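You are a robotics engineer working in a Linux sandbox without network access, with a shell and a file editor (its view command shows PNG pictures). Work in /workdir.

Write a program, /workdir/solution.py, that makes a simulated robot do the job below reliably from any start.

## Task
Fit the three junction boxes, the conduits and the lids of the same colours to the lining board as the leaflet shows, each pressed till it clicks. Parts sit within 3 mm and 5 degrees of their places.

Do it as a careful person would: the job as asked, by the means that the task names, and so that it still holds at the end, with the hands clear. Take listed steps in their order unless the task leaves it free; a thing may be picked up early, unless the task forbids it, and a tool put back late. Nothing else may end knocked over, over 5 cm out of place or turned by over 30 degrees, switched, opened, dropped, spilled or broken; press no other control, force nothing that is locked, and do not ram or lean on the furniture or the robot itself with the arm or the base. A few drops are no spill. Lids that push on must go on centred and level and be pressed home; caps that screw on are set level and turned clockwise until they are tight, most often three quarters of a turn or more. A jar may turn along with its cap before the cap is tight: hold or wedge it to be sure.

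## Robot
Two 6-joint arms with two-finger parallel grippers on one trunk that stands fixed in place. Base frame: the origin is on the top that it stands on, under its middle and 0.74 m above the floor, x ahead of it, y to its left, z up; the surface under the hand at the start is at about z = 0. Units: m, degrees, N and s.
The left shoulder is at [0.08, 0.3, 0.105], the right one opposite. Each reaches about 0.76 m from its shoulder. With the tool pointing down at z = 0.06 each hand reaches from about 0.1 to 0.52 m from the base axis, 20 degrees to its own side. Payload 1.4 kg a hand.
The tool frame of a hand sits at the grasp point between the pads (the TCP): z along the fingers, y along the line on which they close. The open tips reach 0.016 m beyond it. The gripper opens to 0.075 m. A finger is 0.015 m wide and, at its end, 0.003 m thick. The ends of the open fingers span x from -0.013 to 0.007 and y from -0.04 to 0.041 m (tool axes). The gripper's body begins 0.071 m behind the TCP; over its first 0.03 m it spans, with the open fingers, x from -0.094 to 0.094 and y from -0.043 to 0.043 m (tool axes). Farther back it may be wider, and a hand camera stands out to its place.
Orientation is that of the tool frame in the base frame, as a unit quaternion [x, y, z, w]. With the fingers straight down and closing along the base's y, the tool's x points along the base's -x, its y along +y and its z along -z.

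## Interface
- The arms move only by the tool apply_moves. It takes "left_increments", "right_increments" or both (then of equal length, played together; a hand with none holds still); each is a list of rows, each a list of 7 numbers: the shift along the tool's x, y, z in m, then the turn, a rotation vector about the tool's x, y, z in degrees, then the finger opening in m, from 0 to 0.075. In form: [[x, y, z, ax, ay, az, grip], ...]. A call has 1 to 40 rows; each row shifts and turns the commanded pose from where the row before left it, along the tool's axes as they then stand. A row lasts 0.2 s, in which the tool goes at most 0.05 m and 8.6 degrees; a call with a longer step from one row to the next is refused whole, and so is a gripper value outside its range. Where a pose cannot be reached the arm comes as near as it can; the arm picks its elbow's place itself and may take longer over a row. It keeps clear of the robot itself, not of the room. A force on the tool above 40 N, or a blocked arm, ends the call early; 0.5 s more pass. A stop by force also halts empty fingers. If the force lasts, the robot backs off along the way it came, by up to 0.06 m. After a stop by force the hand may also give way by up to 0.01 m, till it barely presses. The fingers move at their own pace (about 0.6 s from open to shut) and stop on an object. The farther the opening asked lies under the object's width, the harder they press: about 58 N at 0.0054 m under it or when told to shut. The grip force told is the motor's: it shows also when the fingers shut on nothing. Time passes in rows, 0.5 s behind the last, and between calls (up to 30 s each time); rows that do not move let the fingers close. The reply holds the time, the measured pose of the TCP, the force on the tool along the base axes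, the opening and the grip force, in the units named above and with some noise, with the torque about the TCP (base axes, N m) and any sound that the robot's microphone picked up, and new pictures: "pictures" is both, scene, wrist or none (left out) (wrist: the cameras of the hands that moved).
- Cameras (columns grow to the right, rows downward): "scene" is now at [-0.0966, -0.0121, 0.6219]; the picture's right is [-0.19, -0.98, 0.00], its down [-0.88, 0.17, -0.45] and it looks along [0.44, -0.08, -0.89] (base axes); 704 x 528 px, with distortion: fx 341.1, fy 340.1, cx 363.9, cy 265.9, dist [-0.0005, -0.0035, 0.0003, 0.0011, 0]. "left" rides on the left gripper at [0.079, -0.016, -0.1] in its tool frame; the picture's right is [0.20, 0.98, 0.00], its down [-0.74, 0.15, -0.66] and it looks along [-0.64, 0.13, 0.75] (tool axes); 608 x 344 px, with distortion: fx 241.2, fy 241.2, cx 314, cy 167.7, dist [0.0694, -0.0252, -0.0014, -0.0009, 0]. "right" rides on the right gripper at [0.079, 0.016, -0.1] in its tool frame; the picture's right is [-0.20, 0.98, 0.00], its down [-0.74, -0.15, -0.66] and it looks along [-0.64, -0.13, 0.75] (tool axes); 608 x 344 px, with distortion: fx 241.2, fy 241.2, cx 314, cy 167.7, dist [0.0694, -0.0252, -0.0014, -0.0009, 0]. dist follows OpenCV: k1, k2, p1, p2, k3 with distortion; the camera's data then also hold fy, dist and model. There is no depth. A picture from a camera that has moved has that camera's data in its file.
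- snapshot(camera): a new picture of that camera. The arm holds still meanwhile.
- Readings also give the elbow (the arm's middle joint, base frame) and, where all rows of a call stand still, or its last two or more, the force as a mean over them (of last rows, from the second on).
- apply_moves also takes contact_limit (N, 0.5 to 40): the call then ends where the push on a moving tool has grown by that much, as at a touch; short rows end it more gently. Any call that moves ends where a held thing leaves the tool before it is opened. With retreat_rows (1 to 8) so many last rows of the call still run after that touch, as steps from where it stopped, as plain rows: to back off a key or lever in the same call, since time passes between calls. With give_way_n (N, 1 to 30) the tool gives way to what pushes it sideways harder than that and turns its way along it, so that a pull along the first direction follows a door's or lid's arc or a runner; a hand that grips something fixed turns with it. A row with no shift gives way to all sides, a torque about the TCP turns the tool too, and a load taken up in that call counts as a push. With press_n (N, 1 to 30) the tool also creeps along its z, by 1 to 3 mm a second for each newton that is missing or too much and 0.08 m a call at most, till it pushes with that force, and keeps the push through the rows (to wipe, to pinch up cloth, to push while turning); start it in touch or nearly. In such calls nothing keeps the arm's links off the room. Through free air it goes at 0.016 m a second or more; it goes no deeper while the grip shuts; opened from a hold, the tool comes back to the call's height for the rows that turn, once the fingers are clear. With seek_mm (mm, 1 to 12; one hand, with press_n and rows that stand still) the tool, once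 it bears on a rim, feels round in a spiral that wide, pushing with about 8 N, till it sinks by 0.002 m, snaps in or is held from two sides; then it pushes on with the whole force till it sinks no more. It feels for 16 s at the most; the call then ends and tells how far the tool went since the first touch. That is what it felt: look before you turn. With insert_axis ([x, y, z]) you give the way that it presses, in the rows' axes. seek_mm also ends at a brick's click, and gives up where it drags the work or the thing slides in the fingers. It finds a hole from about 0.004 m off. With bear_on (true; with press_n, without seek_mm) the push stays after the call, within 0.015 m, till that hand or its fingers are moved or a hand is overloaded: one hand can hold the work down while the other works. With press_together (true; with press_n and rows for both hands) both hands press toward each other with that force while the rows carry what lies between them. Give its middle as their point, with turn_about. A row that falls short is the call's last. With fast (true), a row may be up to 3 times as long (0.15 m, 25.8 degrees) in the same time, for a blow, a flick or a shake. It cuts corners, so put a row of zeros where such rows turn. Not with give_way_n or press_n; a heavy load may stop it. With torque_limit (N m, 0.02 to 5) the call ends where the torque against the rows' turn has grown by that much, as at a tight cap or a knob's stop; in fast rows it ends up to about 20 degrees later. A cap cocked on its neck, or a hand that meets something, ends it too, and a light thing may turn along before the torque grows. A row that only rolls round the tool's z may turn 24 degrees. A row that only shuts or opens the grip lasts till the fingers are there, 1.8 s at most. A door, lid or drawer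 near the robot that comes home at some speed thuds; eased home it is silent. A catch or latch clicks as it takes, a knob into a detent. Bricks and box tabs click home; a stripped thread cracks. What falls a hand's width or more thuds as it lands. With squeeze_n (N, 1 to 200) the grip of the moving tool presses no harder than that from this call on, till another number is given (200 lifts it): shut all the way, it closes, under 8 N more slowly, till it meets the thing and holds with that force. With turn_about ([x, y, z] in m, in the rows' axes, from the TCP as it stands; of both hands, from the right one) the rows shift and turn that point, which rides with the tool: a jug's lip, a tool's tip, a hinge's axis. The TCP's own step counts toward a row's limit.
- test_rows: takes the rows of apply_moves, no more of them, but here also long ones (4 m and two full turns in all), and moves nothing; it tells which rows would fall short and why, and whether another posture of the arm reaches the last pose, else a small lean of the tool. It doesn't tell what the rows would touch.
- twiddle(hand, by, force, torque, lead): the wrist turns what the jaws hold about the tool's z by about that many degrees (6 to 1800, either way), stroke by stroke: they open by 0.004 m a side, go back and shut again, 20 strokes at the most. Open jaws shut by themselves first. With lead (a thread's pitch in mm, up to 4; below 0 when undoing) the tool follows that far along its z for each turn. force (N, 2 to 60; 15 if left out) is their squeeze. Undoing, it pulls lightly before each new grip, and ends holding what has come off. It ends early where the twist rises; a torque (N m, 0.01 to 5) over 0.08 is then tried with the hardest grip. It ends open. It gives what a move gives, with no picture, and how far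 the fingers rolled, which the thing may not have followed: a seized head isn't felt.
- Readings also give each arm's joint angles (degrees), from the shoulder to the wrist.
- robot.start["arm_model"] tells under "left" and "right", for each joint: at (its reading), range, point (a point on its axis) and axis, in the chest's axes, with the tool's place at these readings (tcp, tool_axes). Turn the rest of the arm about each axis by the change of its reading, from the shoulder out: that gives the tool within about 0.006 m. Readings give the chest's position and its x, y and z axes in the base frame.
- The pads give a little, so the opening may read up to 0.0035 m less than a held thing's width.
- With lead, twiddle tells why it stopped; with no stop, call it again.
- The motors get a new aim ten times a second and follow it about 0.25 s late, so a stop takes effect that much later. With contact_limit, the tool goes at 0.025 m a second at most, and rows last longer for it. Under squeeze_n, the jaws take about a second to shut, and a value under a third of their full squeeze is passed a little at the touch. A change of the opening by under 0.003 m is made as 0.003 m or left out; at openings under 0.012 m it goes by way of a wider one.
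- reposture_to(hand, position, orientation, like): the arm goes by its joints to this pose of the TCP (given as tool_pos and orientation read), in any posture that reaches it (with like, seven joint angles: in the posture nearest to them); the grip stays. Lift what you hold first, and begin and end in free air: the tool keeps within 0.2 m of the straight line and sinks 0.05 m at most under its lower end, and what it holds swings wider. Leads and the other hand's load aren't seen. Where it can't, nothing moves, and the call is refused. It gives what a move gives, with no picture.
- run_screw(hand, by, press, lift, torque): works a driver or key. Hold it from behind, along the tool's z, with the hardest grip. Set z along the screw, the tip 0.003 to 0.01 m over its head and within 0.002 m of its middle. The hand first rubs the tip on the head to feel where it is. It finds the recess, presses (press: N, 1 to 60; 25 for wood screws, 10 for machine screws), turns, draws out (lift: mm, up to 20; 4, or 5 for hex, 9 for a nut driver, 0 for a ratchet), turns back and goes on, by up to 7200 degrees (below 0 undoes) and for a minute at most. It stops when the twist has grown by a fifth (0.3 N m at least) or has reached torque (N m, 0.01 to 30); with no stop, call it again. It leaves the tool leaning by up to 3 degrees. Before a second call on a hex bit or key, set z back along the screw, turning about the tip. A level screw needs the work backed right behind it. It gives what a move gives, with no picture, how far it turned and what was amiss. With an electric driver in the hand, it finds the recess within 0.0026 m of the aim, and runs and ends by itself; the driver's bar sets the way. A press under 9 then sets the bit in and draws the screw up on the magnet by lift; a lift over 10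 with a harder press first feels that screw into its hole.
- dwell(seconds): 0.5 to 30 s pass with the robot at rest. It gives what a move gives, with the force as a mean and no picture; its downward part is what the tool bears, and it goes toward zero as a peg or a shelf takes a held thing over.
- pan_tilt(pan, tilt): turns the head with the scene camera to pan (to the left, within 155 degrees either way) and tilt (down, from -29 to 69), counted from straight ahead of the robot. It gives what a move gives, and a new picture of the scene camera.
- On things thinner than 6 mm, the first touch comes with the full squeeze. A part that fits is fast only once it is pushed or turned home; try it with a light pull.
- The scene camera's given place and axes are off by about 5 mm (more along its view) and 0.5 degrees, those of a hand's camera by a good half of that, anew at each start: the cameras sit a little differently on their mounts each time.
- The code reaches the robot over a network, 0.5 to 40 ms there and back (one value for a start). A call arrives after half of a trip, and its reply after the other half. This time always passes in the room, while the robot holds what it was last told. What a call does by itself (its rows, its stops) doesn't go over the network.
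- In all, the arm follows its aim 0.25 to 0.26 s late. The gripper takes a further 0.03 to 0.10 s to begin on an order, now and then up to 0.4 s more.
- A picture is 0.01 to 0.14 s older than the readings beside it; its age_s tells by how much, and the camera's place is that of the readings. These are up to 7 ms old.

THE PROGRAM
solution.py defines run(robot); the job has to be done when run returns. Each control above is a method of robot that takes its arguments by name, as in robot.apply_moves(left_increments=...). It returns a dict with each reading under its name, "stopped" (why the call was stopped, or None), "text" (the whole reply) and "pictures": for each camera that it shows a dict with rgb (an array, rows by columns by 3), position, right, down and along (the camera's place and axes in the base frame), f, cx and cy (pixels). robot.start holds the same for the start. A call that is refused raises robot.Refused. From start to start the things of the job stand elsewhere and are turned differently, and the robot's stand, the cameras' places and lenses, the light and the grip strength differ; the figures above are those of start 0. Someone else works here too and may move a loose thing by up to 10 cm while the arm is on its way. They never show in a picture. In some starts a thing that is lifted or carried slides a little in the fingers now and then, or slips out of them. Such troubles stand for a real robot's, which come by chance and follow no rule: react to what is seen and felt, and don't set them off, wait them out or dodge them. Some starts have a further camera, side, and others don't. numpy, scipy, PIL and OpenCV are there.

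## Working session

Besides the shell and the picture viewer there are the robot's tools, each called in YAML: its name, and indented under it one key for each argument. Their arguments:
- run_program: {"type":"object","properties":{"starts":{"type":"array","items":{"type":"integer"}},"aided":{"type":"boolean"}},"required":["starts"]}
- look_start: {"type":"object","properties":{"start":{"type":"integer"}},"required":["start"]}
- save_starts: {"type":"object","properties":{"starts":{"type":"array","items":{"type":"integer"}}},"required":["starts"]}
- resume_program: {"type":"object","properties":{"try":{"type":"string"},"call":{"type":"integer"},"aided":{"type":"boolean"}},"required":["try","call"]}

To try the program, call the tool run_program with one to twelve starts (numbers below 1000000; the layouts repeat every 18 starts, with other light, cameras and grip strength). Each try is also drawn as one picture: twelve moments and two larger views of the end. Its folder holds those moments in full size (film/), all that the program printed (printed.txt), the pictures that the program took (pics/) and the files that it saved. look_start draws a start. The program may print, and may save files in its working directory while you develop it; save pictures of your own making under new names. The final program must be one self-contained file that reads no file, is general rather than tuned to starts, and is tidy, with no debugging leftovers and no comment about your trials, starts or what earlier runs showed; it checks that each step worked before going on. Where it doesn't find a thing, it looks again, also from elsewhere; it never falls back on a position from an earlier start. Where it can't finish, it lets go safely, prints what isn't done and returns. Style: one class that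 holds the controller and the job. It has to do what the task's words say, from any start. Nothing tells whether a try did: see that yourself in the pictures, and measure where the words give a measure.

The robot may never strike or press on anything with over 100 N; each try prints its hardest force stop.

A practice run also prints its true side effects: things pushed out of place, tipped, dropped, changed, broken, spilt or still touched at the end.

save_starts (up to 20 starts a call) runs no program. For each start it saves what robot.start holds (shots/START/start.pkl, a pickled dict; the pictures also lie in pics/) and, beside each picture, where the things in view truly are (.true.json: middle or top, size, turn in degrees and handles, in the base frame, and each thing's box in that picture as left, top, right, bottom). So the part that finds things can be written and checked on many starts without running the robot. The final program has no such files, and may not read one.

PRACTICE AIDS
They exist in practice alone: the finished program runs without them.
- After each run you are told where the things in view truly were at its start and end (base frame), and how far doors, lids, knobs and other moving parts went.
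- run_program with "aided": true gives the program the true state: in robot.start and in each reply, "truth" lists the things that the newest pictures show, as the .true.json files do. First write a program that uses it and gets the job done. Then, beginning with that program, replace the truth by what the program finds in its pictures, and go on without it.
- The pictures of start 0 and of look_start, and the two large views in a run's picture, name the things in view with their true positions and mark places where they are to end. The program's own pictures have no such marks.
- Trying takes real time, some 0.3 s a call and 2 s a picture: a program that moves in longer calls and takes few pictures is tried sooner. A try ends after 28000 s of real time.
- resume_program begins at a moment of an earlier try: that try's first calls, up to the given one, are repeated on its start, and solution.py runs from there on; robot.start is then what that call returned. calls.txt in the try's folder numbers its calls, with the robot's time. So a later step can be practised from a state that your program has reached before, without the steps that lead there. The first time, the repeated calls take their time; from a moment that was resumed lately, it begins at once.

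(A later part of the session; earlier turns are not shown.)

```bash
cd /workdir; wc -c src/*; cat src/a_geometry.py src/b_models.py
```

```text
 6575 src/a_geometry.py
13424 src/b_models.py
16618 src/c_vision.py
11421 src/d_head.py
11047 src/e_survey.py
11331 src/f_motion.py
 4924 src/g_plan.py
11885 src/h_handle.py
87225 total
"""Fit the junction boxes, conduits and lids to the lining board.

Lengths are in metres and angles in degrees, except in the shape models, which are in
millimetres. Poses are 4x4 matrices; most helpers also take stacks of them.
"""
import re
from functools import lru_cache, partial
from itertools import product
from types import SimpleNamespace

import cv2
import numpy as np
from scipy.spatial import ConvexHull
from scipy.spatial.transform import Rotation

# ---------------------------------------------------------------- poses

inv = np.linalg.inv
norm = partial(np.linalg.norm, axis=-1)


def shift(x=0.0, y=0.0, z=0.0):
    offset = np.stack(np.broadcast_arrays(x, y, z), -1)
    pose = np.zeros(offset.shape[:-1] + (4, 4)) + np.eye(4)
    pose[..., :3, 3] = offset
    return pose


def turn(axis, degrees):
    angle, i, j = np.radians(degrees), (axis + 1) % 3, (axis + 2) % 3
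    pose = np.zeros(np.shape(angle) + (4, 4)) + np.eye(4)
    pose[..., i, i] = pose[..., j, j] = np.cos(angle)
    pose[..., j, i], pose[..., i, j] = np.sin(angle), -np.sin(angle)
    return pose


rx, ry, rz = (partial(turn, axis) for axis in range(3))


def twist(step):
    """The pose of a shift followed by a rotation vector (radians)."""
    step = np.asarray(step, float)
    pose = shift(step[..., 0], step[..., 1], step[..., 2])
    pose[..., :3, :3] = Rotation.from_rotvec(step[..., 3:]).as_matrix()
    return pose


def between(a, b):
    """The twist, in the axes of a, that leads from pose a to pose b."""
    step = inv(a) @ b
    return np.concatenate([step[..., :3, 3], Rotation.from_matrix(step[..., :3, :3]).as_rotvec()], -1)


def apart(a, b):
    """Distance and angle between two poses."""
    step = between(a, b)
    return norm(step[..., :3]), np.degrees(norm(step[..., 3:]))


def move(pose, points):
    return points @ pose[..., :3, :3].swapaxes(-1, -2) + pose[..., None, :3, 3]


def spread(millimetres, degrees):
    """Covariance of a twist with these standard deviations."""
    return np.diag(np.r_[np.ones(3) * millimetres / 1000, np.radians(np.ones(3) * degrees)] ** 2)


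def carried(doubt, frame):
    """A twist covariance given in `frame` (a pose in some body), as it shows at the body's origin."""
    slopes = between(np.eye(4), frame @ twist(1e-5 * np.eye(6)) @ inv(frame)).T / 1e-5
    return slopes @ doubt @ slopes.T


def ramp(value, low, high):
    return np.clip((value - low) / (high - low), 0, 1)


# ---------------------------------------------------------------- arms
# Joints: azimuth, shoulder, elbow, wrist pitch, wrist side tilt, roll.

SIDE = {'left': 1.0, 'right': -1.0}
DOWN = np.diag([-1.0, 1.0, -1.0, 1.0])
UPPER_ARM, FOREARM, WRIST, HAND = 0.264, (0.245, 0.0, 0.06), 0.074, (-0.044, 0.0, -0.1663)
LOWEST = np.array([-140.0, -80, 28, -82, -80, -112])
HIGHEST = np.array([140.0, 110, 168, 83, 80, 112])
STRETCHED = 23  # the elbow's angle below which the arm is too nearly straight to be steered


def links(hand, joints):
    """Frames of the shoulder, elbow, both wrist joints and the tool."""
    q = np.moveaxis(np.asarray(joints, float), -1, 0)
    shoulder = shift(0.06, 0.3 * SIDE[hand], 0.105) @ rz(q[0]) @ shift(0.02) @ ry(q[1])
    elbow = shoulder @ shift(z=UPPER_ARM) @ ry(q[2] - 90)
    pitch = elbow @ shift(*FOREARM) @ ry(q[3] - 90)
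    side = pitch @ shift(z=-WRIST) @ rx(q[4])
    return shoulder, elbow, pitch, side, side @ rz(q[5]) @ shift(*HAND) @ DOWN


def forward(hand, joints):
    return links(hand, joints)[-1]


def inverse(hand, tool):
    """Elbow-up joint angles of a tool pose; NaN where it is out of reach."""
    x, y, z = np.moveaxis((tool @ shift(*HAND))[..., :3, 3] - (0.06, 0.3 * SIDE[hand], 0.105), -1, 0)
    azimuth = np.degrees(np.arctan2(y, x))
    along = (rz(-azimuth) @ tool)[..., :3, 2]
    side, lean = np.degrees(np.arcsin(np.clip(along[..., 1], -1, 1))), np.arctan2(along[..., 0], -along[..., 2])
    out, up = np.hypot(x, y) - WRIST * np.sin(lean) - 0.02, z + WRIST * np.cos(lean)
    span = np.hypot(out, up)
    cosine = (UPPER_ARM ** 2 + span ** 2 - norm(FOREARM) ** 2) / (2 * UPPER_ARM * span)
    shoulder = np.arctan2(out, up) - np.arccos(np.where(abs(cosine) < 1, cosine, np.nan))
    forearm = np.arctan2(out - UPPER_ARM * np.sin(shoulder), up - UPPER_ARM * np.cos(shoulder))
    forearm = np.degrees(forearm + np.arctan2(FOREARM[2], FOREARM[0]))
    shoulder, lean = np.degrees(shoulder), np.degrees(lean)
    rest = rx(-side) @ ry(lean) @ rz(-azimuth) @ tool @ DOWN
    roll = np.degrees(np.arctan2(rest[..., 1, 0], rest[..., 0, 0]))
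    return np.stack([azimuth, shoulder, forearm - shoulder, 180 - lean - forearm, side, roll], -1)


def arm_spheres(hand, joints):
    """Centres of spheres that cover the forearm, the wrist and the motor that juts out from it."""
    _, elbow, pitch, side, _ = links(hand, joints)
    return np.stack([pitch @ shift(0.065, 0, -WRIST), side, *np.linspace(pitch, elbow, 6)], -3)[..., :3, 3]


def off_line(points, a, b):
    """Distances of points from the stretch between a and b."""
    along = np.clip(((points - a) * (b - a)).sum(-1) / norm(b - a) ** 2, 0, 1)
    return norm(points - a - along[..., None] * (b - a))


def off_upper_arm(hand, joints, points):
    return off_line(points, *(frame[..., None, :3, 3] for frame in links(hand, joints)[:2]))


def sag(joints):
    """How far the hand's weight bends the wrist's joints beyond their readings."""
    _, shoulder, elbow, pitch, side, roll = np.radians(np.moveaxis(joints, -1, 0))
    bend = np.zeros(np.shape(joints))
    bend[..., 3] = 1.2 * np.sin(shoulder + elbow + pitch) + 0.15 * np.cos(roll)
    bend[..., 4] = -0.8 * np.sin(side) - 0.25 * np.sin(roll)
    return bend


def raised(hand, joints, height, radius=1.0):
    """A posture with the tool about this much higher and drawn in to this radius, as nearly in the same attitude as can be."""
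    tool = forward(hand, joints)
    out = tool[:2, 3] - (0.06, 0.3 * SIDE[hand])
    level = inverse(hand, shift(*out * min(0, radius / norm(out) - 1), height) @ tool)
    if level[2] > LOWEST[2]:
        return np.clip(level, np.minimum(joints, LOWEST), np.maximum(joints, HIGHEST))
    return joints - (0, 110 * height, 0, 0, 0, 0)


def tucked(hand, azimuth, roll=0):
    """A posture with the hand folded up high, turned no nearer to the mast than is safe."""
    return np.array([SIDE[hand] * max(SIDE[hand] * azimuth, -65), -15, 85, 70, 0, roll])


def slack(joints):
    """Degrees left to the nearest joint limit."""
    return np.nan_to_num(np.minimum(joints - LOWEST, HIGHEST - joints), nan=-99).min(-1)


# ---------------------------------------------------------------- shapes
# A model is a union of convex solids, each given by its corners and its material.

ORANGE, BLUE, GREEN, WOOD, DARK, PALE, METAL, BACKGROUND = range(8)
COLOURS = {ORANGE: 'orange', BLUE: 'blue', GREEN: 'green'}
TABLE = ((-0.11, 0.74), (-0.9, 0.92))
BOARD_TOP = 0.040
HOLES = {ORANGE: (-70, 130), BLUE: (-70, -130), GREEN: (70, -130)}
NOTCHES = {ORANGE: (270,), BLUE: (0, 90), GREEN: (90, 180)}
CLIPS = ((-70, 75, 0), (-70, -75, 0), (70, -75, 0), (70, 173.5, 0), (-33, -130, 90), (33, -130, 90))
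# Length, middle and heading of each conduit on the board.
CONDUITS = {'short': (104, 0, -130, 0), 'medium': (224, -70, 0, 90), 'long': (292, 70, 34, 90)}
# Ends and radius of the zones round the camera mast, its foot and the left arm's foot that the robot refuses to enter.
MAST = (35, 0, 0), (-140, 0, 450)
KEEP_OUT = (*MAST, 26), ((-5, 0, 0), (-5, 0, 25), 56), ((57, 226, 36), (57, 374, 36), 44)
# Sections of a finger: z, front x, back x, thickness.
FINGER = np.array([(15, 6, -4.6, 2.7), (3, 6.4, -15, 3.8), (-22, 8.8, -32, 8), (-44, 9.2, -53, 17), (-60, 8.3, -86, 28)])


def block(x0, x1, y0, y1, z0, z1):
    return np.array([(x, y, z) for x in (x0, x1) for y in (y0, y1) for z in (z0, z1)], float)


def square(half, z0, z1):
    return block(-half, half, -half, half, z0, z1)


def cylinder(radius, z0, z1):
    angles = np.arange(24) * np.pi / 12
    return np.array([(radius * np.cos(a), radius * np.sin(a), z) for a in angles for z in (z0, z1)])


def build(solids, spacing=2.5):
    """Face planes for ray casting, points along the edges, and bounding boxes."""
    planes, counts, edges = [], [], []
    for corners, _ in solids:
        hull = ConvexHull(corners)
        faces = hull.equations
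        distinct = faces[np.unique(faces.round(4) + 0.0, axis=0, return_index=True)[1]]
        planes.append(distinct * (1, 1, 1, 0.001))
        counts.append(len(distinct))
        for i, triangle in enumerate(hull.simplices):
            for corner, j in enumerate(hull.neighbors[i]):
                if j > i and faces[i, :3] @ faces[j, :3] < 0.9999:
                    a, b = corners[np.delete(triangle, corner)]
                    count = max(1, round(norm(b - a) / spacing))
                    edges += [((a + (b - a) * (k + 0.5) / count) / 1000, (b - a) / norm(b - a), faces[i, :3], faces[j, :3])
                              for k in range(count)]
    points, tangents, left, right = np.array(edges).swapaxes(0, 1)
    return SimpleNamespace(
        planes=np.vstack(planes), first=np.cumsum(counts) - counts, owner=np.repeat(np.arange(len(solids)), counts),
        materials=np.array([material for _, material in solids]), points=points, tangents=tangents, left=left, right=right,
        corners=np.vstack([corners for corners, _ in solids]) / 1000,
        bounds=np.array([(corners.min(0), corners.max(0)) for corners, _ in solids]) / 1000)


def board_model():
    """Origin: middle of the top face."""
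    half, solids = 24.2, []
    for x, holes in ((-70, (-130, 130)), (70, (-130,))):
        cuts = [-200] + [y + side * half for y in holes for side in (-1, 1)] + [200]
        solids += [(block(x - half, x + half, y0, y1, -15, 0), WOOD) for y0, y1 in zip(cuts[::2], cuts[1::2])]
    solids += [(block(x0, x1, -200, 200, -15, 0), WOOD) for x0, x1 in ((-115, -70 - half), (half - 70, 70 - half), (70 + half, 115))]
    solids += [(block(-115, 115, y - 20, y + 20, -40, -15), WOOD) for y in (-180, 0, 180)]
    for colour, (x, y) in HOLES.items():
        solids.append((block(x - 20, x + 20, np.sign(y) * 167, np.sign(y) * 179, 0, 0.3), colour))
    cheek = np.array([(x, y, z) for x, z in ((10.5, 0), (14.5, 0), (14.5, 34), (12.6, 34), (10.5, 29)) for y in (-7, 7)])
    for x, y, heading in CLIPS:
        place = shift(x, y) @ rz(heading)
        solids += [(move(place, corners), METAL) for corners in (block(-10.5, 10.5, -7, 7, 0, 12.5), cheek, cheek * (-1, 1, 1))]
    solids.append((block(55.5, 84.5, 180.5, 185.6, 0, 34), METAL))
    solids += [(block(x - 12, x + 12, 200 * side, 222 * side, -40, -37), METAL) for x in (-70, 70) for side in (-1, 1)]
    return build(solids)


def rack_model():
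    solids = [block(-40, 40, -88, 88, 0, 3)]
    for x in (-34, 34):
        solids.append(block(x - 6, x + 6, -88, 88, 0, 12))
        solids += [block(x - 6, x + 6, y - 2.5, y + 2.5, 12, 23) for slot in (-56, 4, 66) for y in (slot - 13, slot + 13)]
    return build([(corners, WOOD) for corners in solids])


def leaflet_model():
    """The sheet leans back; it is cut into strips so that its bounding boxes hug it."""
    steps = np.linspace(0, 1, 13)
    strips = [np.array([(x, y, 265 * t) for t in pair for x in (142 * t - 92, 96) for y in (-211, 211)]) for pair in zip(steps, steps[1:])]
    return build([(corners, PALE) for corners in strips], 8)


def box_model(colour):
    """Origin: where the body rests on the board. Each notch has a stop for its conduit behind it."""
    solids = [np.vstack([square(23.4, -9.5, 0), square(21, -12, 0)]), square(28, 0, 3)]
    cheek = np.array([(x, y, z) for x in (24.6, 28) for y, z in ((11, 0), (28, 0), (28, 41), (12.8, 41), (11, 37.6))])
    stop = np.vstack([block(14.4, 17.4, -4, 4, 0, 27), block(14.4, 15.4, -4, 4, 0, 31)])
    notched = [cheek, cheek * (1, -1, 1), block(24.6, 28, -11, 11, 0, 11.5), stop]
    for heading in (0, 90, 180, 270):
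        wall = notched if heading in NOTCHES[colour] else [block(24.6, 28, -28, 28, 0, 41)]
        solids += [move(rz(heading), corners) for corners in wall]
    return build([(corners, colour) for corners in solids])


def lid_model(colour):
    """Origin: where the plate rests on the box."""
    return build([(corners, colour) for corners in (square(23.8, -5, 0), square(28, 0, 3), cylinder(7.8, 3, 23))])


def conduit_model(length):
    """Origin: the middle, with x along the axis."""
    return build([(move(ry(90), cylinder(10, -length / 2, length / 2)), PALE)])


def stand_model():
    """The arms' feet and shoulders and the camera mast, in the base frame."""
    sections = square(26, 0, 0) + np.linspace(*MAST, 13)[:, None]
    solids = [np.vstack(pair) for pair in zip(sections, sections[1:])] + [square(45, 0, 50)]
    for y in (-300, 300):
        solids += [block(15, 105, y - 45, y + 45, 0, 170), block(22, 98, y - 102, y + 102, 0, 8)]
    return build([(corners, DARK) for corners in solids], 50)


def finger_sections(gap):
    return np.array([[(front, 0, z), (front, thick, z), (0.7 * back + 0.3 * front, 0.8 * thick, z), (back, 0, z)]
                     for z, front, back, thick in FINGER]) + (0, gap / 2, 0)


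@lru_cache(maxsize=None)
def finger_model(gap):
    rings = finger_sections(gap)
    return build([(np.vstack(pair) * (1, side, 1), DARK) for pair in zip(rings, rings[1:]) for side in (-1, 1)])


PALM = build([(block(-96, 7, -70, 70, -130, -60), DARK)], 50)
LINKS = [build([(corners, DARK)], 50) for corners in (
    square(42, -40, 300), block(-40, 270, -38, 38, -35, 95), block(-42, 90, -42, 42, -110, 35), square(42, -110, 0), block(-96, 100, -70, 70, -130, 15))]


def hand_spheres(hand, gap):
    """Centres and radii of spheres that cover a hand, in the tool's frame; each finger counts as a whole wedge."""
    tip, root = block(-4.6, 6, 0, 2.7, 15, 15)[::2], block(-92, 9, 0, 28, -58, -58)[::2]
    sections = np.linspace(tip, root, 13) + (0, 500 * gap, 0)
    finger = np.linspace(sections[:, :2], sections[:, 2:], 4).reshape(-1, 3)
    spheres = [(*point, 0) for point in np.vstack([finger, finger * (1, -1, 1)])]
    spheres += [(x, y, -84, 22) for x in (-76, -44, -12) for y in (-24, 0, 24)] + [(-44, 0, z, 33) for z in (-115, -145, -175)]
    spheres += [(79, -16 * SIDE[hand], -106, 20), (48, -10 * SIDE[hand], -108, 16), (18, 0, -108, 16)]
    return np.array(spheres) / 1000


def body_room(hand, joints, gap):
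    """How far an arm stays from the zones that the robot refuses to enter, the one round its upper arm included."""
    spheres = hand_spheres(hand, gap)
    points, radii = move(forward(hand, joints), spheres[:, :3]), spheres[:, 3]
    rooms = [off_upper_arm(hand, joints, points[..., radii > 0, :]) - radii[radii > 0] - 0.07]
    points = np.concatenate([points, arm_spheres(hand, joints)], -2)
    points[..., 1] = abs(points[..., 1])
    radii = np.pad(radii, (0, points.shape[-2] - len(radii)), constant_values=0.035)
    rooms += [off_line(points, *np.array([a, b]) / 1000) - radii - radius / 1000 for a, b, radius in KEEP_OUT]
    return np.concatenate(rooms, -1).min(-1)


def clearance(things, points, radii, most=0.03, table=True):
    """The least distance from each set of spheres to the table and to the things' bounding boxes."""
    radii = np.broadcast_to(radii, points.shape[:-1]).ravel()
    gaps = np.minimum(points[..., 2].ravel() - radii, most) if table else np.full(len(radii), most)
    points, shape = np.ascontiguousarray(points.reshape(-1, 3).T), points.shape[:-1]
    for thing in things:
        (low, high), back = thing.model.bounds.swapaxes(0, 1)[..., None], inv(thing.pose)
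        local = back[:3, :3] @ points + back[:3, 3:]
        near = np.flatnonzero(np.maximum(low.min(0) - local, local - high.max(0)).max(0) < gaps + radii)
        local, least = local.take(near, 1), np.inf
        for a, b in zip(low, high):
            out = np.maximum(a - local, local - b)
            least = np.minimum(least, norm(np.maximum(out, 0), axis=0) + np.minimum(out.max(0), 0))
        gaps[near] = np.minimum(gaps[near], least - radii[near])
    return gaps.reshape(shape).min(-1)


def grasp_poses(floor, headings, stances):
    """Tool poses in a part's frame with the lowest fingertip corner at `floor`; a stance is a tilt and the pads' offset."""
    poses = []
    for heading, (tilt, offset) in product(headings, stances):
        turned = ry(-tilt) @ DOWN
        lowest = move(turned, finger_sections(0)[:, ::3].reshape(-1, 3))[:, 2].min()
        x = move(turned, np.array([-1.5, 0, 10]))[0, 0]
        poses.append(rz(heading) @ shift((offset - x) / 1000, 0, (floor - lowest) / 1000) @ turned)
    return np.array(poses)


def make_parts():
    """The parts in the leaflet's order.

    rest: height of the origin over the table; hover: lift that clears the fingers of it; gate: offset from its seat at which it is
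    lined up, clear of all clips; catch: height at which it may get caught; sway: how far to feel about there; alike: turns that
    leave it the same; guesses: poses that it is easily mistaken for; spin: how far it may turn between the pads; tilts: the
    angles at which it can lie; grips: its width and its grasps when upright, and when tipped over.
    """
    tilts, quarters, parts = np.arange(-24, 49, 8), rz([0, 90, 180, 270]), []
    all_round = (quarters[:, None] @ ry(np.arange(0, 360, 10)) @ shift(z=-0.003)).reshape(-1, 4, 4)
    beside_notch = list(zip(tilts, np.interp(tilts, (-24, 8, 16, 48), (0, 5.5, -6, -2))))
    for colour, (x, y) in HOLES.items():
        parts.append(dict(name=COLOURS[colour] + ' box', kind='box', material=colour, model=box_model(colour), length=0,
                          seat=shift(x / 1000, y / 1000), rest=0.012, hover=0.052, gate=(0.002 * np.sign(x), 0, 0.042), catch=0.012,
                          sway=(0.007, 0.007), alike=quarters[:1], guesses=quarters, spin=0, tilts=(0, 90, 180),
                          grips=[(0.056, grasp_poses(5, (0, 90, 180, 270), beside_notch)), (0.056, shift(z=0.015) @ all_round)]))
    for name, (length, x, y, heading) in CONDUITS.items():
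        parts.append(dict(name=name + ' conduit', kind='conduit', material=PALE, model=conduit_model(length), tilts=(0,),
                          length=length / 1000, seat=shift(x / 1000, y / 1000, 0.0235) @ rz(heading), rest=0.010, hover=0.040,
                          gate=(0, 0, 0.036), catch=0.0175, sway=(0.007 + length / 60000, 0.003),
                          alike=(rz([[0], [180]]) @ rx(np.arange(-30, 31, 10))).reshape(-1, 4, 4), guesses=quarters[:1], spin=0,
                          grips=[(0.020, grasp_poses(-7, [0], product(tilts[1:-1], np.arange(-7, 8) * length / 20)))]))
    for colour, (x, y) in HOLES.items():
        parts.append(dict(name=COLOURS[colour] + ' lid', kind='lid', material=colour, model=lid_model(colour), length=0,
                          seat=shift(x / 1000, y / 1000, 0.041), rest=0.005, hover=0.040, gate=(0, 0, 0.014), catch=0.005,
                          sway=(0.005, 0.005), alike=quarters, guesses=quarters[:1], spin=3, tilts=(0, 135),
                          grips=[(0.0156, grasp_poses(6, range(0, 90, 15), product(tilts, [0]))), (0.056, all_round)]))
    return [SimpleNamespace(pose=None, doubt=None, holder=None, width=None, grasp=None, taken=None, fitted=False, plans=[], failures=[],
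                            **part) for part in parts]


def resting_tilt(part):
    """Of the angles at which a part can lie, the one nearest to how it is tipped now."""
    return max(part.tilts, key=lambda tilt: np.cos(np.radians(tilt) - np.arccos(np.clip(part.pose[2, 2], -1, 1))))


def lying(part, tilt):
    """The pose on the table of a part that is tipped by this angle, over the same edge as it is now."""
    edge = 90 * round(np.degrees(np.arctan2(part.pose[2, 1], part.pose[2, 0])) / 90) * (tilt > 0)
    turned = ry(-tilt) @ rz(-edge)
    return shift(z=-move(turned, part.model.corners)[:, 2].min()) @ turned
```

```bash
cd /workdir; cat src/c_vision.py src/d_head.py
```

```text
# ---------------------------------------------------------------- pictures
# A scene is a list of (model, pose in the camera's frame); the thing sought comes first.


def prepare(shot, camera):
    """A picture with its lens data and, for each material, how much each pixel looks like it."""
    rgb = shot['rgb'].astype(np.float32)
    level = np.log(cv2.GaussianBlur(rgb, (0, 0), 0.8) + 6)
    level[..., 0] += 0.08 * ramp(rgb[..., 0], 244, 254) * (rgb[..., 1] < 200)
    red, blue, light = level[..., 0] - level[..., 1], level[..., 2] - level[..., 1], level.mean(2)
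    exposed = (light > 3.5) & (light < 5.5)
    for radius in (0.25, 0.15, 0.08, 0.06):
        grey = exposed & (np.hypot(red, blue) < radius)
        if grey.any():
            red, blue = red - np.median(red[grey]), blue - np.median(blue[grey])
    looks = np.zeros((8,) + light.shape, np.float32)
    looks[ORANGE] = np.maximum(ramp(red, 0.32, 0.45), ramp(red + 0.6 * blue, 0.09, 0.17) * ramp(red, 0.12, 0.22))
    looks[ORANGE] *= ramp(-blue - 0.25 * red, 0, 0.06)
    looks[BLUE] = ramp(blue - red, 0.2, 0.45) * ramp(blue, 0.08, 0.2)
    looks[GREEN] = ramp(-red, 0.12, 0.35) * ramp(-blue, 0.05, 0.2)
    looks[WOOD] = ramp(red - blue, 0.08, 0.25) * ramp(red, -0.1, 0) * ramp(-blue - 0.25 * red, -0.06, 0) * (1 - looks[ORANGE])
    looks[DARK] = 1.6 * ramp(-light, -5.1, -3.5)
    axes, _, back = np.linalg.svd(np.array([shot['right'], shot['down'], shot['along']]).T)
    given = shift(*shot['position'])
    given[:3, :3] = axes @ back
    lens = np.array([[shot['f'], 0, shot['cx']], [0, shot.get('fy', shot['f']), shot['cy']], [0, 0, 1.0]])
    return SimpleNamespace(camera=camera, given=given, lens=lens, distortion=np.array(shot.get('dist', [0.0] * 5), float),
                           size=np.array(light.shape[::-1]), looks=looks, light=light,
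                           sharp=np.log(cv2.GaussianBlur(rgb, (0, 0), 0.6) + 20))


def project(picture, points):
    k1, k2, p1, p2, k3 = picture.distortion.tolist()
    depth = np.maximum(points[..., 2], 1e-3)
    x, y = points[..., 0] / depth, points[..., 1] / depth
    r = np.minimum(x * x + y * y, 3.0)
    gain = 1 + r * (k1 + r * (k2 + r * k3))
    x, y = x * gain + 2 * p1 * x * y + p2 * (r + 2 * x * x), y * gain + p1 * (r + 2 * y * y) + 2 * p2 * x * y
    return np.stack([x, y], -1) * picture.lens.diagonal()[:2] + picture.lens[:2, 2]


def rays(picture, pixels):
    pixels = np.asarray(pixels, float).reshape(-1, 1, 2)
    flat = cv2.undistortPoints(pixels, picture.lens, picture.distortion).reshape(-1, 2)
    return np.c_[flat, np.ones(len(flat))]


def inside(picture, pixels, border=0):
    return ((pixels > border) & (pixels < picture.size - 1 - border)).all(-1)


def sample(image, pixels):
    return cv2.remap(image, pixels.astype(np.float32), None, cv2.INTER_LINEAR, borderMode=cv2.BORDER_REPLICATE)


def disc(width):
    return cv2.getStructuringElement(cv2.MORPH_ELLIPSE, (width, width))


def ridges(light, cell):
    """How much each cell of a plan view looks like a light strip no wider than a conduit."""
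    return ramp(cv2.morphologyEx(light, cv2.MORPH_TOPHAT, disc(2 * round(0.015 / cell) + 1)), 0.03, 0.15)


def plan_view(pictures, height, cell, area=TABLE):
    """A grid over the table at this height, and a function that resamples one image a picture on it."""
    grid = np.stack(np.meshgrid(np.arange(*area[0], cell), np.arange(*area[1], cell), height, indexing='ij'), -1)[:, :, 0]
    pixels = [project(picture, move(inv(picture.pose), grid)) for picture in pictures]
    off_centre = np.array([abs(2 * at / picture.size - 1).max(-1) for picture, at in zip(pictures, pixels)])

    def resample(images):
        layers = np.array([sample(image.astype(np.float32), at) for image, at in zip(images, pixels)])
        return np.take_along_axis(layers, off_centre.argmin(0)[None], 0)[0] * (off_centre.min(0) < 0.99)

    return grid, resample


def best_overlay(views, grid, patches, headings):
    """Score and pose at which weighted rectangles (view, weight, x0, x1, y0, y1) cover the most of plan views."""
    cell, best = 1000 * (grid[1, 0, 0] - grid[0, 0, 0]), (-np.inf, None)
    radius = int(np.hypot(*abs(np.array(patches)[:, 2:].reshape(-1, 2, 2)).max((0, 2))) / cell) + 1
    offsets = np.c_[np.mgrid[-radius:radius + 1, -radius:radius + 1].reshape(2, -1).T * cell, np.zeros((2 * radius + 1) ** 2)]
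    for heading in headings:
        x, y, _ = move(rz(-heading), offsets).T.reshape(3, 2 * radius + 1, -1)
        kernels = np.zeros((len(views),) + x.shape, np.float32)
        for view, weight, x0, x1, y0, y1 in patches:
            kernels[view] += weight * ramp(np.minimum(x - x0, x1 - x), -cell / 2, cell / 2) * ramp(np.minimum(y - y0, y1 - y), -cell / 2, cell / 2)
        score = sum(cv2.filter2D(view, -1, kernel, borderType=cv2.BORDER_CONSTANT) for view, kernel in zip(views, kernels))
        score /= np.maximum(kernels, 0).sum()
        if score.max() > best[0]:
            best = score.max(), shift(*grid.reshape(-1, 3)[score.argmax()]) @ rz(heading)
    return best


def cast(scene, directions):
    """Depth, material, surface normal and scene index of what each ray meets first."""
    count = len(directions)
    depth, material = np.full(count, 9.0), np.full(count, BACKGROUND)
    normal, which = np.zeros((count, 3)), np.full(count, -1)
    units = directions / norm(directions)[:, None]
    for index, (model, pose) in enumerate(scene):
        middle = move(pose, model.corners.mean(0))[0]
        near = np.flatnonzero(norm(np.cross(units, middle)) < norm(move(pose, model.corners) - middle).max())
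        normals = model.planes[:, :3] @ pose[:3, :3].T
        slope = (directions[near] @ normals.T + 1e-12).astype(np.float32)
        reach = (normals @ pose[:3, 3] - model.planes[:, 3]).astype(np.float32) / slope
        entries = np.where(slope < 0, reach, np.float32(-9))
        enter = np.maximum.reduceat(entries, model.first, axis=1)
        leave = np.minimum.reduceat(np.where(slope > 0, reach, np.float32(9)), model.first, axis=1)
        enter[(enter >= leave) | (enter < 0.005)] = 9
        hit = enter.min(1) < depth[near]
        solid, near = enter[hit].argmin(1), near[hit]
        face = np.where(model.owner == solid[:, None], entries[hit], -9).argmax(1)
        depth[near], material[near], normal[near], which[near] = enter[hit].min(1), model.materials[solid], normals[face], index
    return depth, material, normal, which


def render(picture, scene, cell=4):
    """Coarse images of the depth, the material and the scene index that the picture should show."""
    grid = np.mgrid[0:picture.size[0]:cell, 0:picture.size[1]:cell].T
    depth, material, _, which = cast(scene, rays(picture, grid + (cell - 1) / 2))
    return [cv2.resize(image.reshape(grid.shape[:2]).astype(np.float32), tuple(picture.size), interpolation=cv2.INTER_NEAREST)
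            for image in (depth, material, which)]


def visible_edges(picture, scene, most=1500):
    """Points on the first model's edges that should show, with the materials on both sides of them."""
    model, pose = scene[0]
    points, eye = move(pose, model.points), inv(pose)[:3, 3] - model.points
    left, right = (eye * model.left).sum(1) > 0, (eye * model.right).sum(1) > 0
    rounded = (model.left * model.right).sum(1) > 0.9
    pixels = project(picture, points)
    shown = np.flatnonzero(np.where(rounded, left != right, left | right) & inside(picture, pixels, 3)
                           & (norm(points[:, :2]) < 1.7 * points[:, 2]))
    if len(shown) < 10:
        return None
    shown = shown[np.linspace(0, len(shown) - 1, min(most, len(shown))).astype(int)]
    points, pixels = points[shown], pixels[shown]
    along = project(picture, points + 1e-4 * model.tangents[shown] @ pose[:3, :3].T) - pixels
    along /= norm(along)[:, None] + 1e-12
    across = along @ [[0, 1], [-1, 0]]
    probes = pixels + np.array([-1.6, -0.05, 0.05, 1.6])[:, None, None] * across
    depth, material, normal, which = (a.reshape(4, -1, *a.shape[1:]) for a in cast(scene, rays(picture, probes)))
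    nearest = depth[1:3].min(0) - points[:, 2]
    keep = (nearest > -0.0015) & (nearest < 0.002) & (which[1:3] == 0).any(0)
    keep &= (material[1] != material[2]) | ((normal[1] * normal[2]).sum(1) < 0.8) | (abs(depth[1] - depth[2]) > 0.004)
    keep &= (material[0] == material[1]) & (material[2] == material[3]) & (material[1:3] != DARK).any(0)
    if keep.sum() < 10:
        return None
    return SimpleNamespace(points=model.points[shown[keep]], pixels=pixels[keep], along=along[keep], across=across[keep],
                           behind=material[0, keep], ahead=material[3, keep])


def match_edges(picture, edges, reach):
    """For each edge point, how far across it the picture's best edge lies, and how good that is."""
    steps = np.arange(-reach - 2, reach + 2.01, 0.5)
    pixels = edges.pixels[:, None] + steps[:, None] * edges.across[:, None]
    profile = sum(sample(picture.sharp, pixels + k * edges.along[:, None]) for k in (-1.5, 0, 1.5)) / 3
    slope = norm(profile[:, 5:-3] - profile[:, 3:-5])
    looks, rows = np.array([sample(image, pixels) for image in picture.looks]), np.arange(len(pixels))
    behind, ahead = looks[edges.behind, rows], looks[edges.ahead, rows]
    change = (behind - ahead)[:, :-8] - (behind - ahead)[:, 8:]
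    crease = np.where(edges.behind[:, None] <= WOOD, 0.5 * np.minimum(behind[:, :-8], behind[:, 8:]), 0.5)
    unmarked = (edges.behind == edges.ahead) | (np.minimum(edges.behind, edges.ahead) > DARK)
    quality = np.where(unmarked[:, None], crease, ramp(change, 0, 0.67)) * slope / (slope + 0.08) * ramp(slope, 0.015, 0.04)
    quality *= np.exp(-0.5 * (steps[4:-4] / reach) ** 2)
    quality = quality[:, 1:-1] * (slope[:, 1:-1] >= slope[:, :-2]) * (slope[:, 1:-1] > slope[:, 2:])
    best = quality.argmax(1)
    before, at, after = (slope[rows, best + k] for k in range(3))
    refinement = 0.25 * np.clip((before - after) / np.minimum(before - 2 * at + after, -1e-6), -1, 1)
    return steps[best + 5] + refinement, quality[rows, best]


def contrast(picture, material, pixels, outward, width):
    """How well each pixel lies on the outline of a material; pale things show only as a step in brightness."""
    image, width = (picture.light, width / 3) if material == PALE else (picture.looks[material], width)
    image, reach = cv2.GaussianBlur(image, (0, 0), 0.6 * width), 0.7 * width * outward
    step = sample(image, pixels - reach) - sample(image, pixels + reach)
    return np.maximum(step, -0.5 * step) / (abs(step) + 0.12) if material == PALE else step


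def align(picture, scene, doubt, count=1500):
    """Coarse pose of the first model: a random search for where its outline meets changes of material."""
    (model, prior), rng = scene[0], np.random.default_rng(0)
    steps = rng.multivariate_normal(np.zeros(6), doubt, 3 * count)
    best, weights = np.zeros(6), inv(doubt)
    uncovered = (render(picture, scene[1:])[1] != DARK).astype(np.float32)
    for number, width in enumerate((10, 7, 5, 3)):
        edges = visible_edges(picture, [(model, prior @ twist(best))] + scene[1:] * (number > 0))
        if edges is None:
            break
        material = np.minimum(edges.behind, edges.ahead)
        odds = ((edges.behind != edges.ahead) | (material == PALE)) * np.array([3, 3, 3, 1, 0, 1, 0, 0])[material]
        if np.count_nonzero(odds) < 10:
            break
        chosen = rng.choice(len(odds), min(np.count_nonzero(odds), 250), replace=False, p=odds / odds.sum())
        outward = edges.across[chosen] * np.where(edges.behind == material, 1, -1)[chosen, None]
        steps[0] = best
        pixels = project(picture, move(prior @ twist(steps), edges.points[chosen]).astype(np.float32))
        support = np.zeros(pixels.shape[:2])
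        for kind in set(material[chosen]):
            mine = material[chosen] == kind
            support[:, mine] = contrast(picture, kind, pixels[:, mine], outward[mine], width)
        score = (support * inside(picture, pixels) * sample(uncovered, pixels)).mean(1) - 0.002 * (steps @ weights * steps).sum(1)
        elite = steps[np.argsort(-score)[:count // 30]]
        best = elite[0]
        steps = rng.choice(elite, count) + rng.multivariate_normal(np.zeros(6), 0.3 * np.cov(elite.T) + 0.002 * doubt, count)
    return prior @ twist(best)


def track(picture, scene, doubt, start=None, reaches=(6, 4, 2.5, 2)):
    """Fine pose of the first model by a robust fit of its edges, with its covariance and the share that fits."""
    (model, prior), weights = scene[0], inv(doubt)
    pose = prior if start is None else start
    for reach in reaches:
        edges = visible_edges(picture, [(model, pose)] + scene[1:])
        if edges is None:
            return SimpleNamespace(pose=prior, doubt=doubt, fit=0.0, count=0)
        offset, quality = match_edges(picture, edges, reach)
        goal = edges.pixels + offset[:, None] * edges.across
        for scale in (reach / 2, reach / 3.5, max(reach / 6, 0.5)):
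            nudged = pose @ twist(np.r_[np.zeros((1, 6)), 1e-5 * np.eye(6)])
            misses = ((goal - project(picture, move(nudged, edges.points))) * edges.across).sum(-1)
            miss, slopes = misses[0], (misses[0] - misses[1:]) / 1e-5
            weighted = 0.45 * slopes * quality / (1 + (miss / scale) ** 2) ** 2
            information = weighted @ slopes.T + weights
            pose = pose @ twist(np.linalg.solve(information, weighted @ miss - weights @ between(prior, pose)))
    fit = np.mean((abs(miss) < 1) & (quality > 0.1))
    return SimpleNamespace(pose=pose, doubt=inv(information), fit=fit, count=len(miss))


def blob_near(picture, scene, colour, point):
    """The pixels of the largest patch of a colour near this point that the scene does not account for."""
    own = (picture.looks[colour] > 0.5) * (cv2.dilate(np.uint8(render(picture, scene)[1] == colour), disc(9)) == 0)
    _, labels, stats, centres = cv2.connectedComponentsWithStats(cv2.morphologyEx(np.uint8(own), cv2.MORPH_CLOSE, disc(7)))
    sizes = stats[1:, cv2.CC_STAT_AREA] * np.exp(-norm(centres[1:] - project(picture, point)) / 50)
    return np.argwhere(labels == 1 + np.argmax(np.r_[sizes, 100]))[:, ::-1]


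def outline_poses(picture, model, pixels, count=150):
    """Of a model's poses turned every way, those whose outlines touch the tangents round these pixels best."""
    if not len(pixels):
        return []
    across = rz(np.arange(0, 360, 15))[:, :2, 0]
    normals = np.c_[across, -(rays(picture, pixels)[:, :2] @ across.T).max(0)]
    turns = Rotation.random(30000, random_state=0)
    extents = (normals @ turns.as_matrix() @ model.corners[ConvexHull(model.corners).vertices].T).max(-1)
    places = -extents @ np.linalg.pinv(normals).T
    return twist(np.c_[places, turns.as_rotvec()][np.argsort(norm(extents + places @ normals.T) / places[:, 2])[:count]])


def propped_poses(part, eye):
    """Poses in which a conduit would look the same from this eye if its ends lay at other heights."""
    ends = move(part.pose, np.outer((-0.5, 0.5), (part.length, 0, 0)))
    heights = np.array([pair for pair in product(np.arange(0.01, 0.115, 0.01), repeat=2) if np.ptp(pair) < part.length / 2])
    a, b = (eye + (ends - eye) * ((heights - eye[2]) / (ends[:, 2] - eye[2]))[..., None]).swapaxes(0, 1)
    x, y, z = (b - a).T
    return shift(*(a + b).T / 2) @ rz(np.degrees(np.arctan2(y, x))) @ ry(-np.degrees(np.arctan2(z, np.hypot(x, y))))


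def overhang(picture, scene):
    """How far the first model, a tube, must slide for its nearest end in view to meet the first break in its even skin."""
    model, pose = scene[0]
    (half, radius, _), eye = model.corners.max(0), inv(pose)[:3, 3]
    slides = np.arange(-min(0.06, 0.8 * half), 0.04, 0.0005)
    facing = np.arctan2(eye[2], eye[1]) + np.radians(np.linspace(-50, 50, 9))
    for side in np.sign(eye[0]) * np.array([1, -1]):
        skin = move(pose, shift(side * (half + slides[:, None]), radius * np.cos(facing), radius * np.sin(facing))[..., :3, 3])
        pixels = project(picture, skin)
        cover = cast(scene[1:], (skin / skin[..., 2:]).reshape(-1, 3))[0].reshape(skin.shape[:2])
        shown = (inside(picture, pixels, 2) & (cover > skin[..., 2] - 0.004)).mean(1) > 0.7
        colours = sample(picture.sharp, pixels)
        change = np.median(norm(colours[4:] - colours[:-4]), axis=1) * shown[4:] * shown[:-4]
        if change.max() > 0.12:
            first = np.argmax(change > max(0.1, 0.3 * change.max()))
            return side * slides[2 + first + change[first:first + 8].argmax()]
    return None


# ---------------------------------------------------------------- the job

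WIDEST = 0.075
GENTLE, FIRM = 15, 200  # the most that the fingers squeeze, in N, to carry a part and to press it home
PARKED, REARED = (136, 38, 50, 75, 0, 0), (126, -24, 70, 50, 0, 0)
FRICTION = np.array([0.2, 0.65, -0.7, 0.7, 0.5, 0.45])
STIFFNESS = np.array([80, 80, 80, 10, 10, 10])  # N m per radian
# The errors of a camera's place: joint offsets, then twists of the base, of the hand, and one that changes with posture.
ARM_ERROR = np.r_[0, 0.8, 0.4, 0, 0, 0, 0, 0, -0.002, 0, np.radians(-0.9), 0, np.zeros(12)]
ARM_DOUBT = np.diag(np.r_[np.square([1.5, 1.5, 1.5, 3.5, 2.5, 3.5]), spread((12, 6, 2.5), (0.3, 0.4, 0.1)).diagonal(),
                          spread(2, 1.5).diagonal(), spread(2, 0.4).diagonal()])
DOUBTS = {'left': ARM_DOUBT, 'right': ARM_DOUBT,
          'scene': np.diag(np.r_[np.zeros(12), spread((4, 4, 7), 0.5).diagonal(), spread(1, 0.25).diagonal()])}
ON_TABLE = spread((8, 8, 0.3), (0.1, 0.1, 8))
FIXED = spread(0.01, 0.001)


class Setback(Exception):
    """A step did not work as planned."""


class Fitter:
    """Finds the parts, carries them to the board, presses them home and checks them."""

    def __init__(self, robot):
        self.robot, self.reply = robot, robot.start
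        self.aim = {hand: self.reading(hand) for hand in SIDE}
        self.opening = dict.fromkeys(SIDE, WIDEST)
        self.mount = {hand: inv(self.aim[hand]) @ prepare(robot.start['pictures'][hand], hand).given for hand in SIDE}
        self.fingers = {hand: inv(self.mount[hand]) for hand in SIDE}
        self.error = {camera: ARM_ERROR * (camera in SIDE) for camera in DOUBTS}
        self.doubt = dict(DOUBTS)
        self.last_place = dict.fromkeys(self.error, np.eye(4))
        self.calibrated, self.parked, self.clicked, self.grey_at_first = set(), set(), False, None
        self.board, self.rack, self.leaflet, self.stand = (
            SimpleNamespace(name=name, model=model(), pose=None, doubt=ON_TABLE, holder=None)
            for name, model in (('board', board_model), ('rack', rack_model), ('leaflet', leaflet_model), ('stand', stand_model)))
        self.stand.pose = np.eye(4)
        self.parts = make_parts()

    # ------------------------------------------------------------ where things are

    def reading(self, hand):
        turned = Rotation.from_quat(self.reply[hand + '_orientation']).as_rotvec()
        return twist(np.r_[self.reply[hand + '_tool_pos'], turned])

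    def joints(self, hand):
        return inverse(hand, self.reading(hand))

    def camera_pose(self, camera, given, error):
        """Where a camera that is read to be at `given` truly is, with these errors."""
        offset = twist(error[..., 12:18] + error[..., 18:])
        if camera not in SIDE:
            return given @ offset
        joints = inverse(camera, given @ inv(self.mount[camera]))
        return twist(error[..., 6:12]) @ forward(camera, joints + sag(joints) + error[..., :6]) @ offset @ inv(self.fingers[camera])

    def tool_offset(self, hand):
        return twist(self.error[hand][12:18] + self.error[hand][18:])

    def tool_pose(self, hand, joints=None):
        """The true pose of the tool at these joint readings."""
        joints, error = self.joints(hand) if joints is None else joints, self.error[hand]
        return twist(error[6:12]) @ forward(hand, joints + sag(joints) + error[:6]) @ self.tool_offset(hand)

    def joints_for(self, hand, tool):
        """The joint readings at which the tool truly has this pose."""
        error = self.error[hand]
        joints = inverse(hand, inv(twist(error[6:12])) @ tool @ inv(self.tool_offset(hand))) - error[:6]
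        return joints - sag(joints)

    def standing(self, without=None):
        """Everything whose place is known and that no hand holds."""
        return [thing for thing in (self.board, self.rack, self.leaflet, self.stand, *self.parts)
                if thing.pose is not None and thing.holder is None and thing is not without]

    def arms(self, pictures):
        """The links of the arms that did not take these pictures."""
        return [SimpleNamespace(model=model, pose=pose) for hand in SIDE if hand != pictures[0].camera
                for model, pose in zip(LINKS, links(hand, self.joints(hand)))]

    def load(self, hand):
        return next((part for part in self.parts if part.holder == hand), None)

    # ------------------------------------------------------------ looking

    def take_picture(self, camera):
        picture = prepare(self.robot.snapshot(camera=camera)['pictures'][camera], camera)
        if camera in SIDE:
            picture.given = self.reading(camera) @ self.mount[camera]
        distance, angle = apart(self.last_place[camera], picture.given)
        kept = np.r_[np.ones(18), np.full(6, 0.98 * np.exp(-distance / 0.25 - angle / 60))]
        self.error[camera], self.doubt[camera] = self.error[camera] * kept, self.doubt[camera] * np.outer(kept, kept)
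        self.doubt[camera][18:, 18:] += (1 - kept[-1] ** 2) * DOUBTS[camera][18:, 18:]
        self.last_place[camera] = picture.given
        picture.pose = self.camera_pose(camera, picture.given, self.error[camera])
        return picture

    def scene(self, picture, without=None):
        """The models that may hide something in this picture."""
        scene, hand = [(thing.model, inv(picture.pose) @ thing.pose) for thing in self.standing(without)], picture.camera
        if hand in SIDE:
            tool, part = self.fingers[hand], self.load(hand)
            scene += [(finger_model(round(1000 * self.reply[hand + '_finger_gap'])), tool), (PALM, tool)]
            if part is not None and part is not without:
                scene.append((part.model, tool @ inv(part.grasp)))
        return scene

    def sight(self, picture, thing, guesses=np.eye(4)[None], least=0.4, by_end=False):
        """Fit a standing thing's model to a picture, and correct both its pose and the camera's by what is seen.

        False if it is not seen, or so far off that it must have been moved.
        """
        camera = picture.camera
        error, doubt = self.error[camera], self.doubt[camera]
        expected = inv(self.camera_pose(camera, picture.given, error + np.r_[np.zeros((1, 24)), 1e-5 * np.eye(24)])) @ thing.pose
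        slopes = between(expected[0], expected[1:]).T / 1e-5
        total, others = slopes @ doubt @ slopes.T + thing.doubt, self.scene(picture, thing)
        rough = align(picture, [(thing.model, expected[0])] + others, total + spread(4, 0.5))
        fits = [track(picture, [(thing.model, expected[0] @ guess)] + others, carried(total, inv(guess)), rough @ guess)
                for guess in guesses]
        best = int(np.argmax([found.fit + 0.03 * (found is fits[0]) for found in fits]))
        found, guess = fits[best], guesses[best]
        if found.fit < least or found.count < 40:
            return False
        if by_end:
            slide = overhang(picture, [(thing.model, found.pose)] + others)
            if slide is None:
                return False
            found.pose = found.pose @ shift(slide)
            guess = shift((inv(expected[0]) @ found.pose)[0, 3])
        miss = between(expected[0], found.pose @ inv(guess))
        if thing is not self.board and miss @ inv(total) @ miss > 16:
            return False
        gain, pose = doubt @ slopes.T @ inv(total), thing.pose
        for _ in range(3):
            miss = between(inv(self.camera_pose(camera, picture.given, error)) @ pose, found.pose @ inv(guess))
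            error, pose = error + gain @ miss, pose @ twist(thing.doubt @ inv(total) @ miss)
        self.error[camera], self.doubt[camera] = error, doubt - gain @ (total - carried(found.doubt, guess)) @ gain.T
        thing.pose, picture.pose = pose @ guess, self.camera_pose(camera, picture.given, error)
        return True

    def sight_fallen(self, picture, part):
        """Find the pose of a part that may have fallen on something, or any way up, from many starts."""
        others, expected = self.scene(picture, part), inv(picture.pose) @ part.pose
        if part.kind == 'conduit':
            starts = inv(picture.pose) @ propped_poses(part, self.last_place['scene'][:3, 3])
        else:
            starts = outline_poses(picture, part.model, blob_near(picture, others, part.material, expected[:3, 3]))
        fits = [track(picture, [(part.model, start)] + others, spread(10, 10), reaches=(8, 6, 4, 2.5, 2)) for start in starts]
        found = max(fits, key=lambda found: found.fit * min(found.count / 80, 1), default=None)
        if found is not None and found.fit > 0.55:
            part.pose, part.doubt = picture.pose @ found.pose, spread(3, 3)
            if part.pose[2, 2] > 0.997 and part.pose[2, 3] < part.rest + 0.006:
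                heading = np.degrees(np.arctan2(part.pose[1, 0], part.pose[0, 0]))
                part.pose, part.doubt = shift(*part.pose[:2, 3], part.rest) @ rz(heading), ON_TABLE

    def sight_fingers(self, picture):
        """Measure where the fingers are in their camera's view; the camera is least sure along that view."""
        hand = picture.camera
        model, nominal = finger_model(round(1000 * self.reply[hand + '_finger_gap'])), inv(self.mount[hand])
        scene, doubt = [(model, nominal), (PALM, nominal)], carried(spread((3, 3, 6), 0.3), self.mount[hand])
        offsets = product((-0.007, 0, 0.007), (-0.005, 0, 0.005), (-0.009, 0, 0.009))
        fits = [track(picture, scene, doubt, shift(*offset) @ nominal, (10, 6, 4, 2.5, 2)) for offset in offsets]
        found = max(fits, key=lambda found: found.fit)
        if found.fit > 0.55:
            self.fingers[hand] = found.pose
        return found.fit > 0.55

    def sight_load(self, picture, part):
        """Correct how a part sits in the hand: the pads centre and square it, but it can slide and swivel between them."""
        tool, pads = self.fingers[picture.camera], part.taken @ shift(z=0.008)
        scene = [(part.model, tool @ inv(part.taken))] + self.scene(picture, part)
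        nudges = [shift(x, 0, z) for x, z in product((0, -0.003, 0.003), repeat=2)]
        slips = [shift(0.005), shift(-0.005), shift(z=0.006), shift(z=0.012), *ry([-15, -7, 7, 15])]

        def merit(found):
            distance, angle = apart(part.taken, inv(found.pose) @ tool)
            return found.fit - min(0.08, 12 * distance + 0.015 * angle)

        def search(grasp, changes, slide, swivel, reach):
            doubt = carried(spread((slide, 0.4, slide), (0.3, swivel, 0.3)), pads) + spread(0, (0, 0, part.spin))
            starts = [tool @ change @ inv(grasp) for change in changes]
            return max((track(picture, scene, doubt, start, (reach, 6, 4, 2.5, 2)) for start in starts), key=merit)

        found = search(part.grasp, nudges, 2, 1.5, 6)
        while found.fit < 0.8:
            slipped = search(inv(found.pose) @ tool, slips, 5, 6, 10)
            if merit(slipped) < merit(found) + 0.04:
                break
            found = slipped
        if found.fit < (0.33 if part.material == PALE else 0.45):
            return False
        part.grasp = inv(found.pose) @ tool
        distance, angle = apart(part.taken, part.grasp)
        if distance > 0.005 or angle > 4:
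            part.taken = part.taken @ twist(between(part.taken, part.grasp) * (1, 0, 1, 0, 1, 0))
        return True
```

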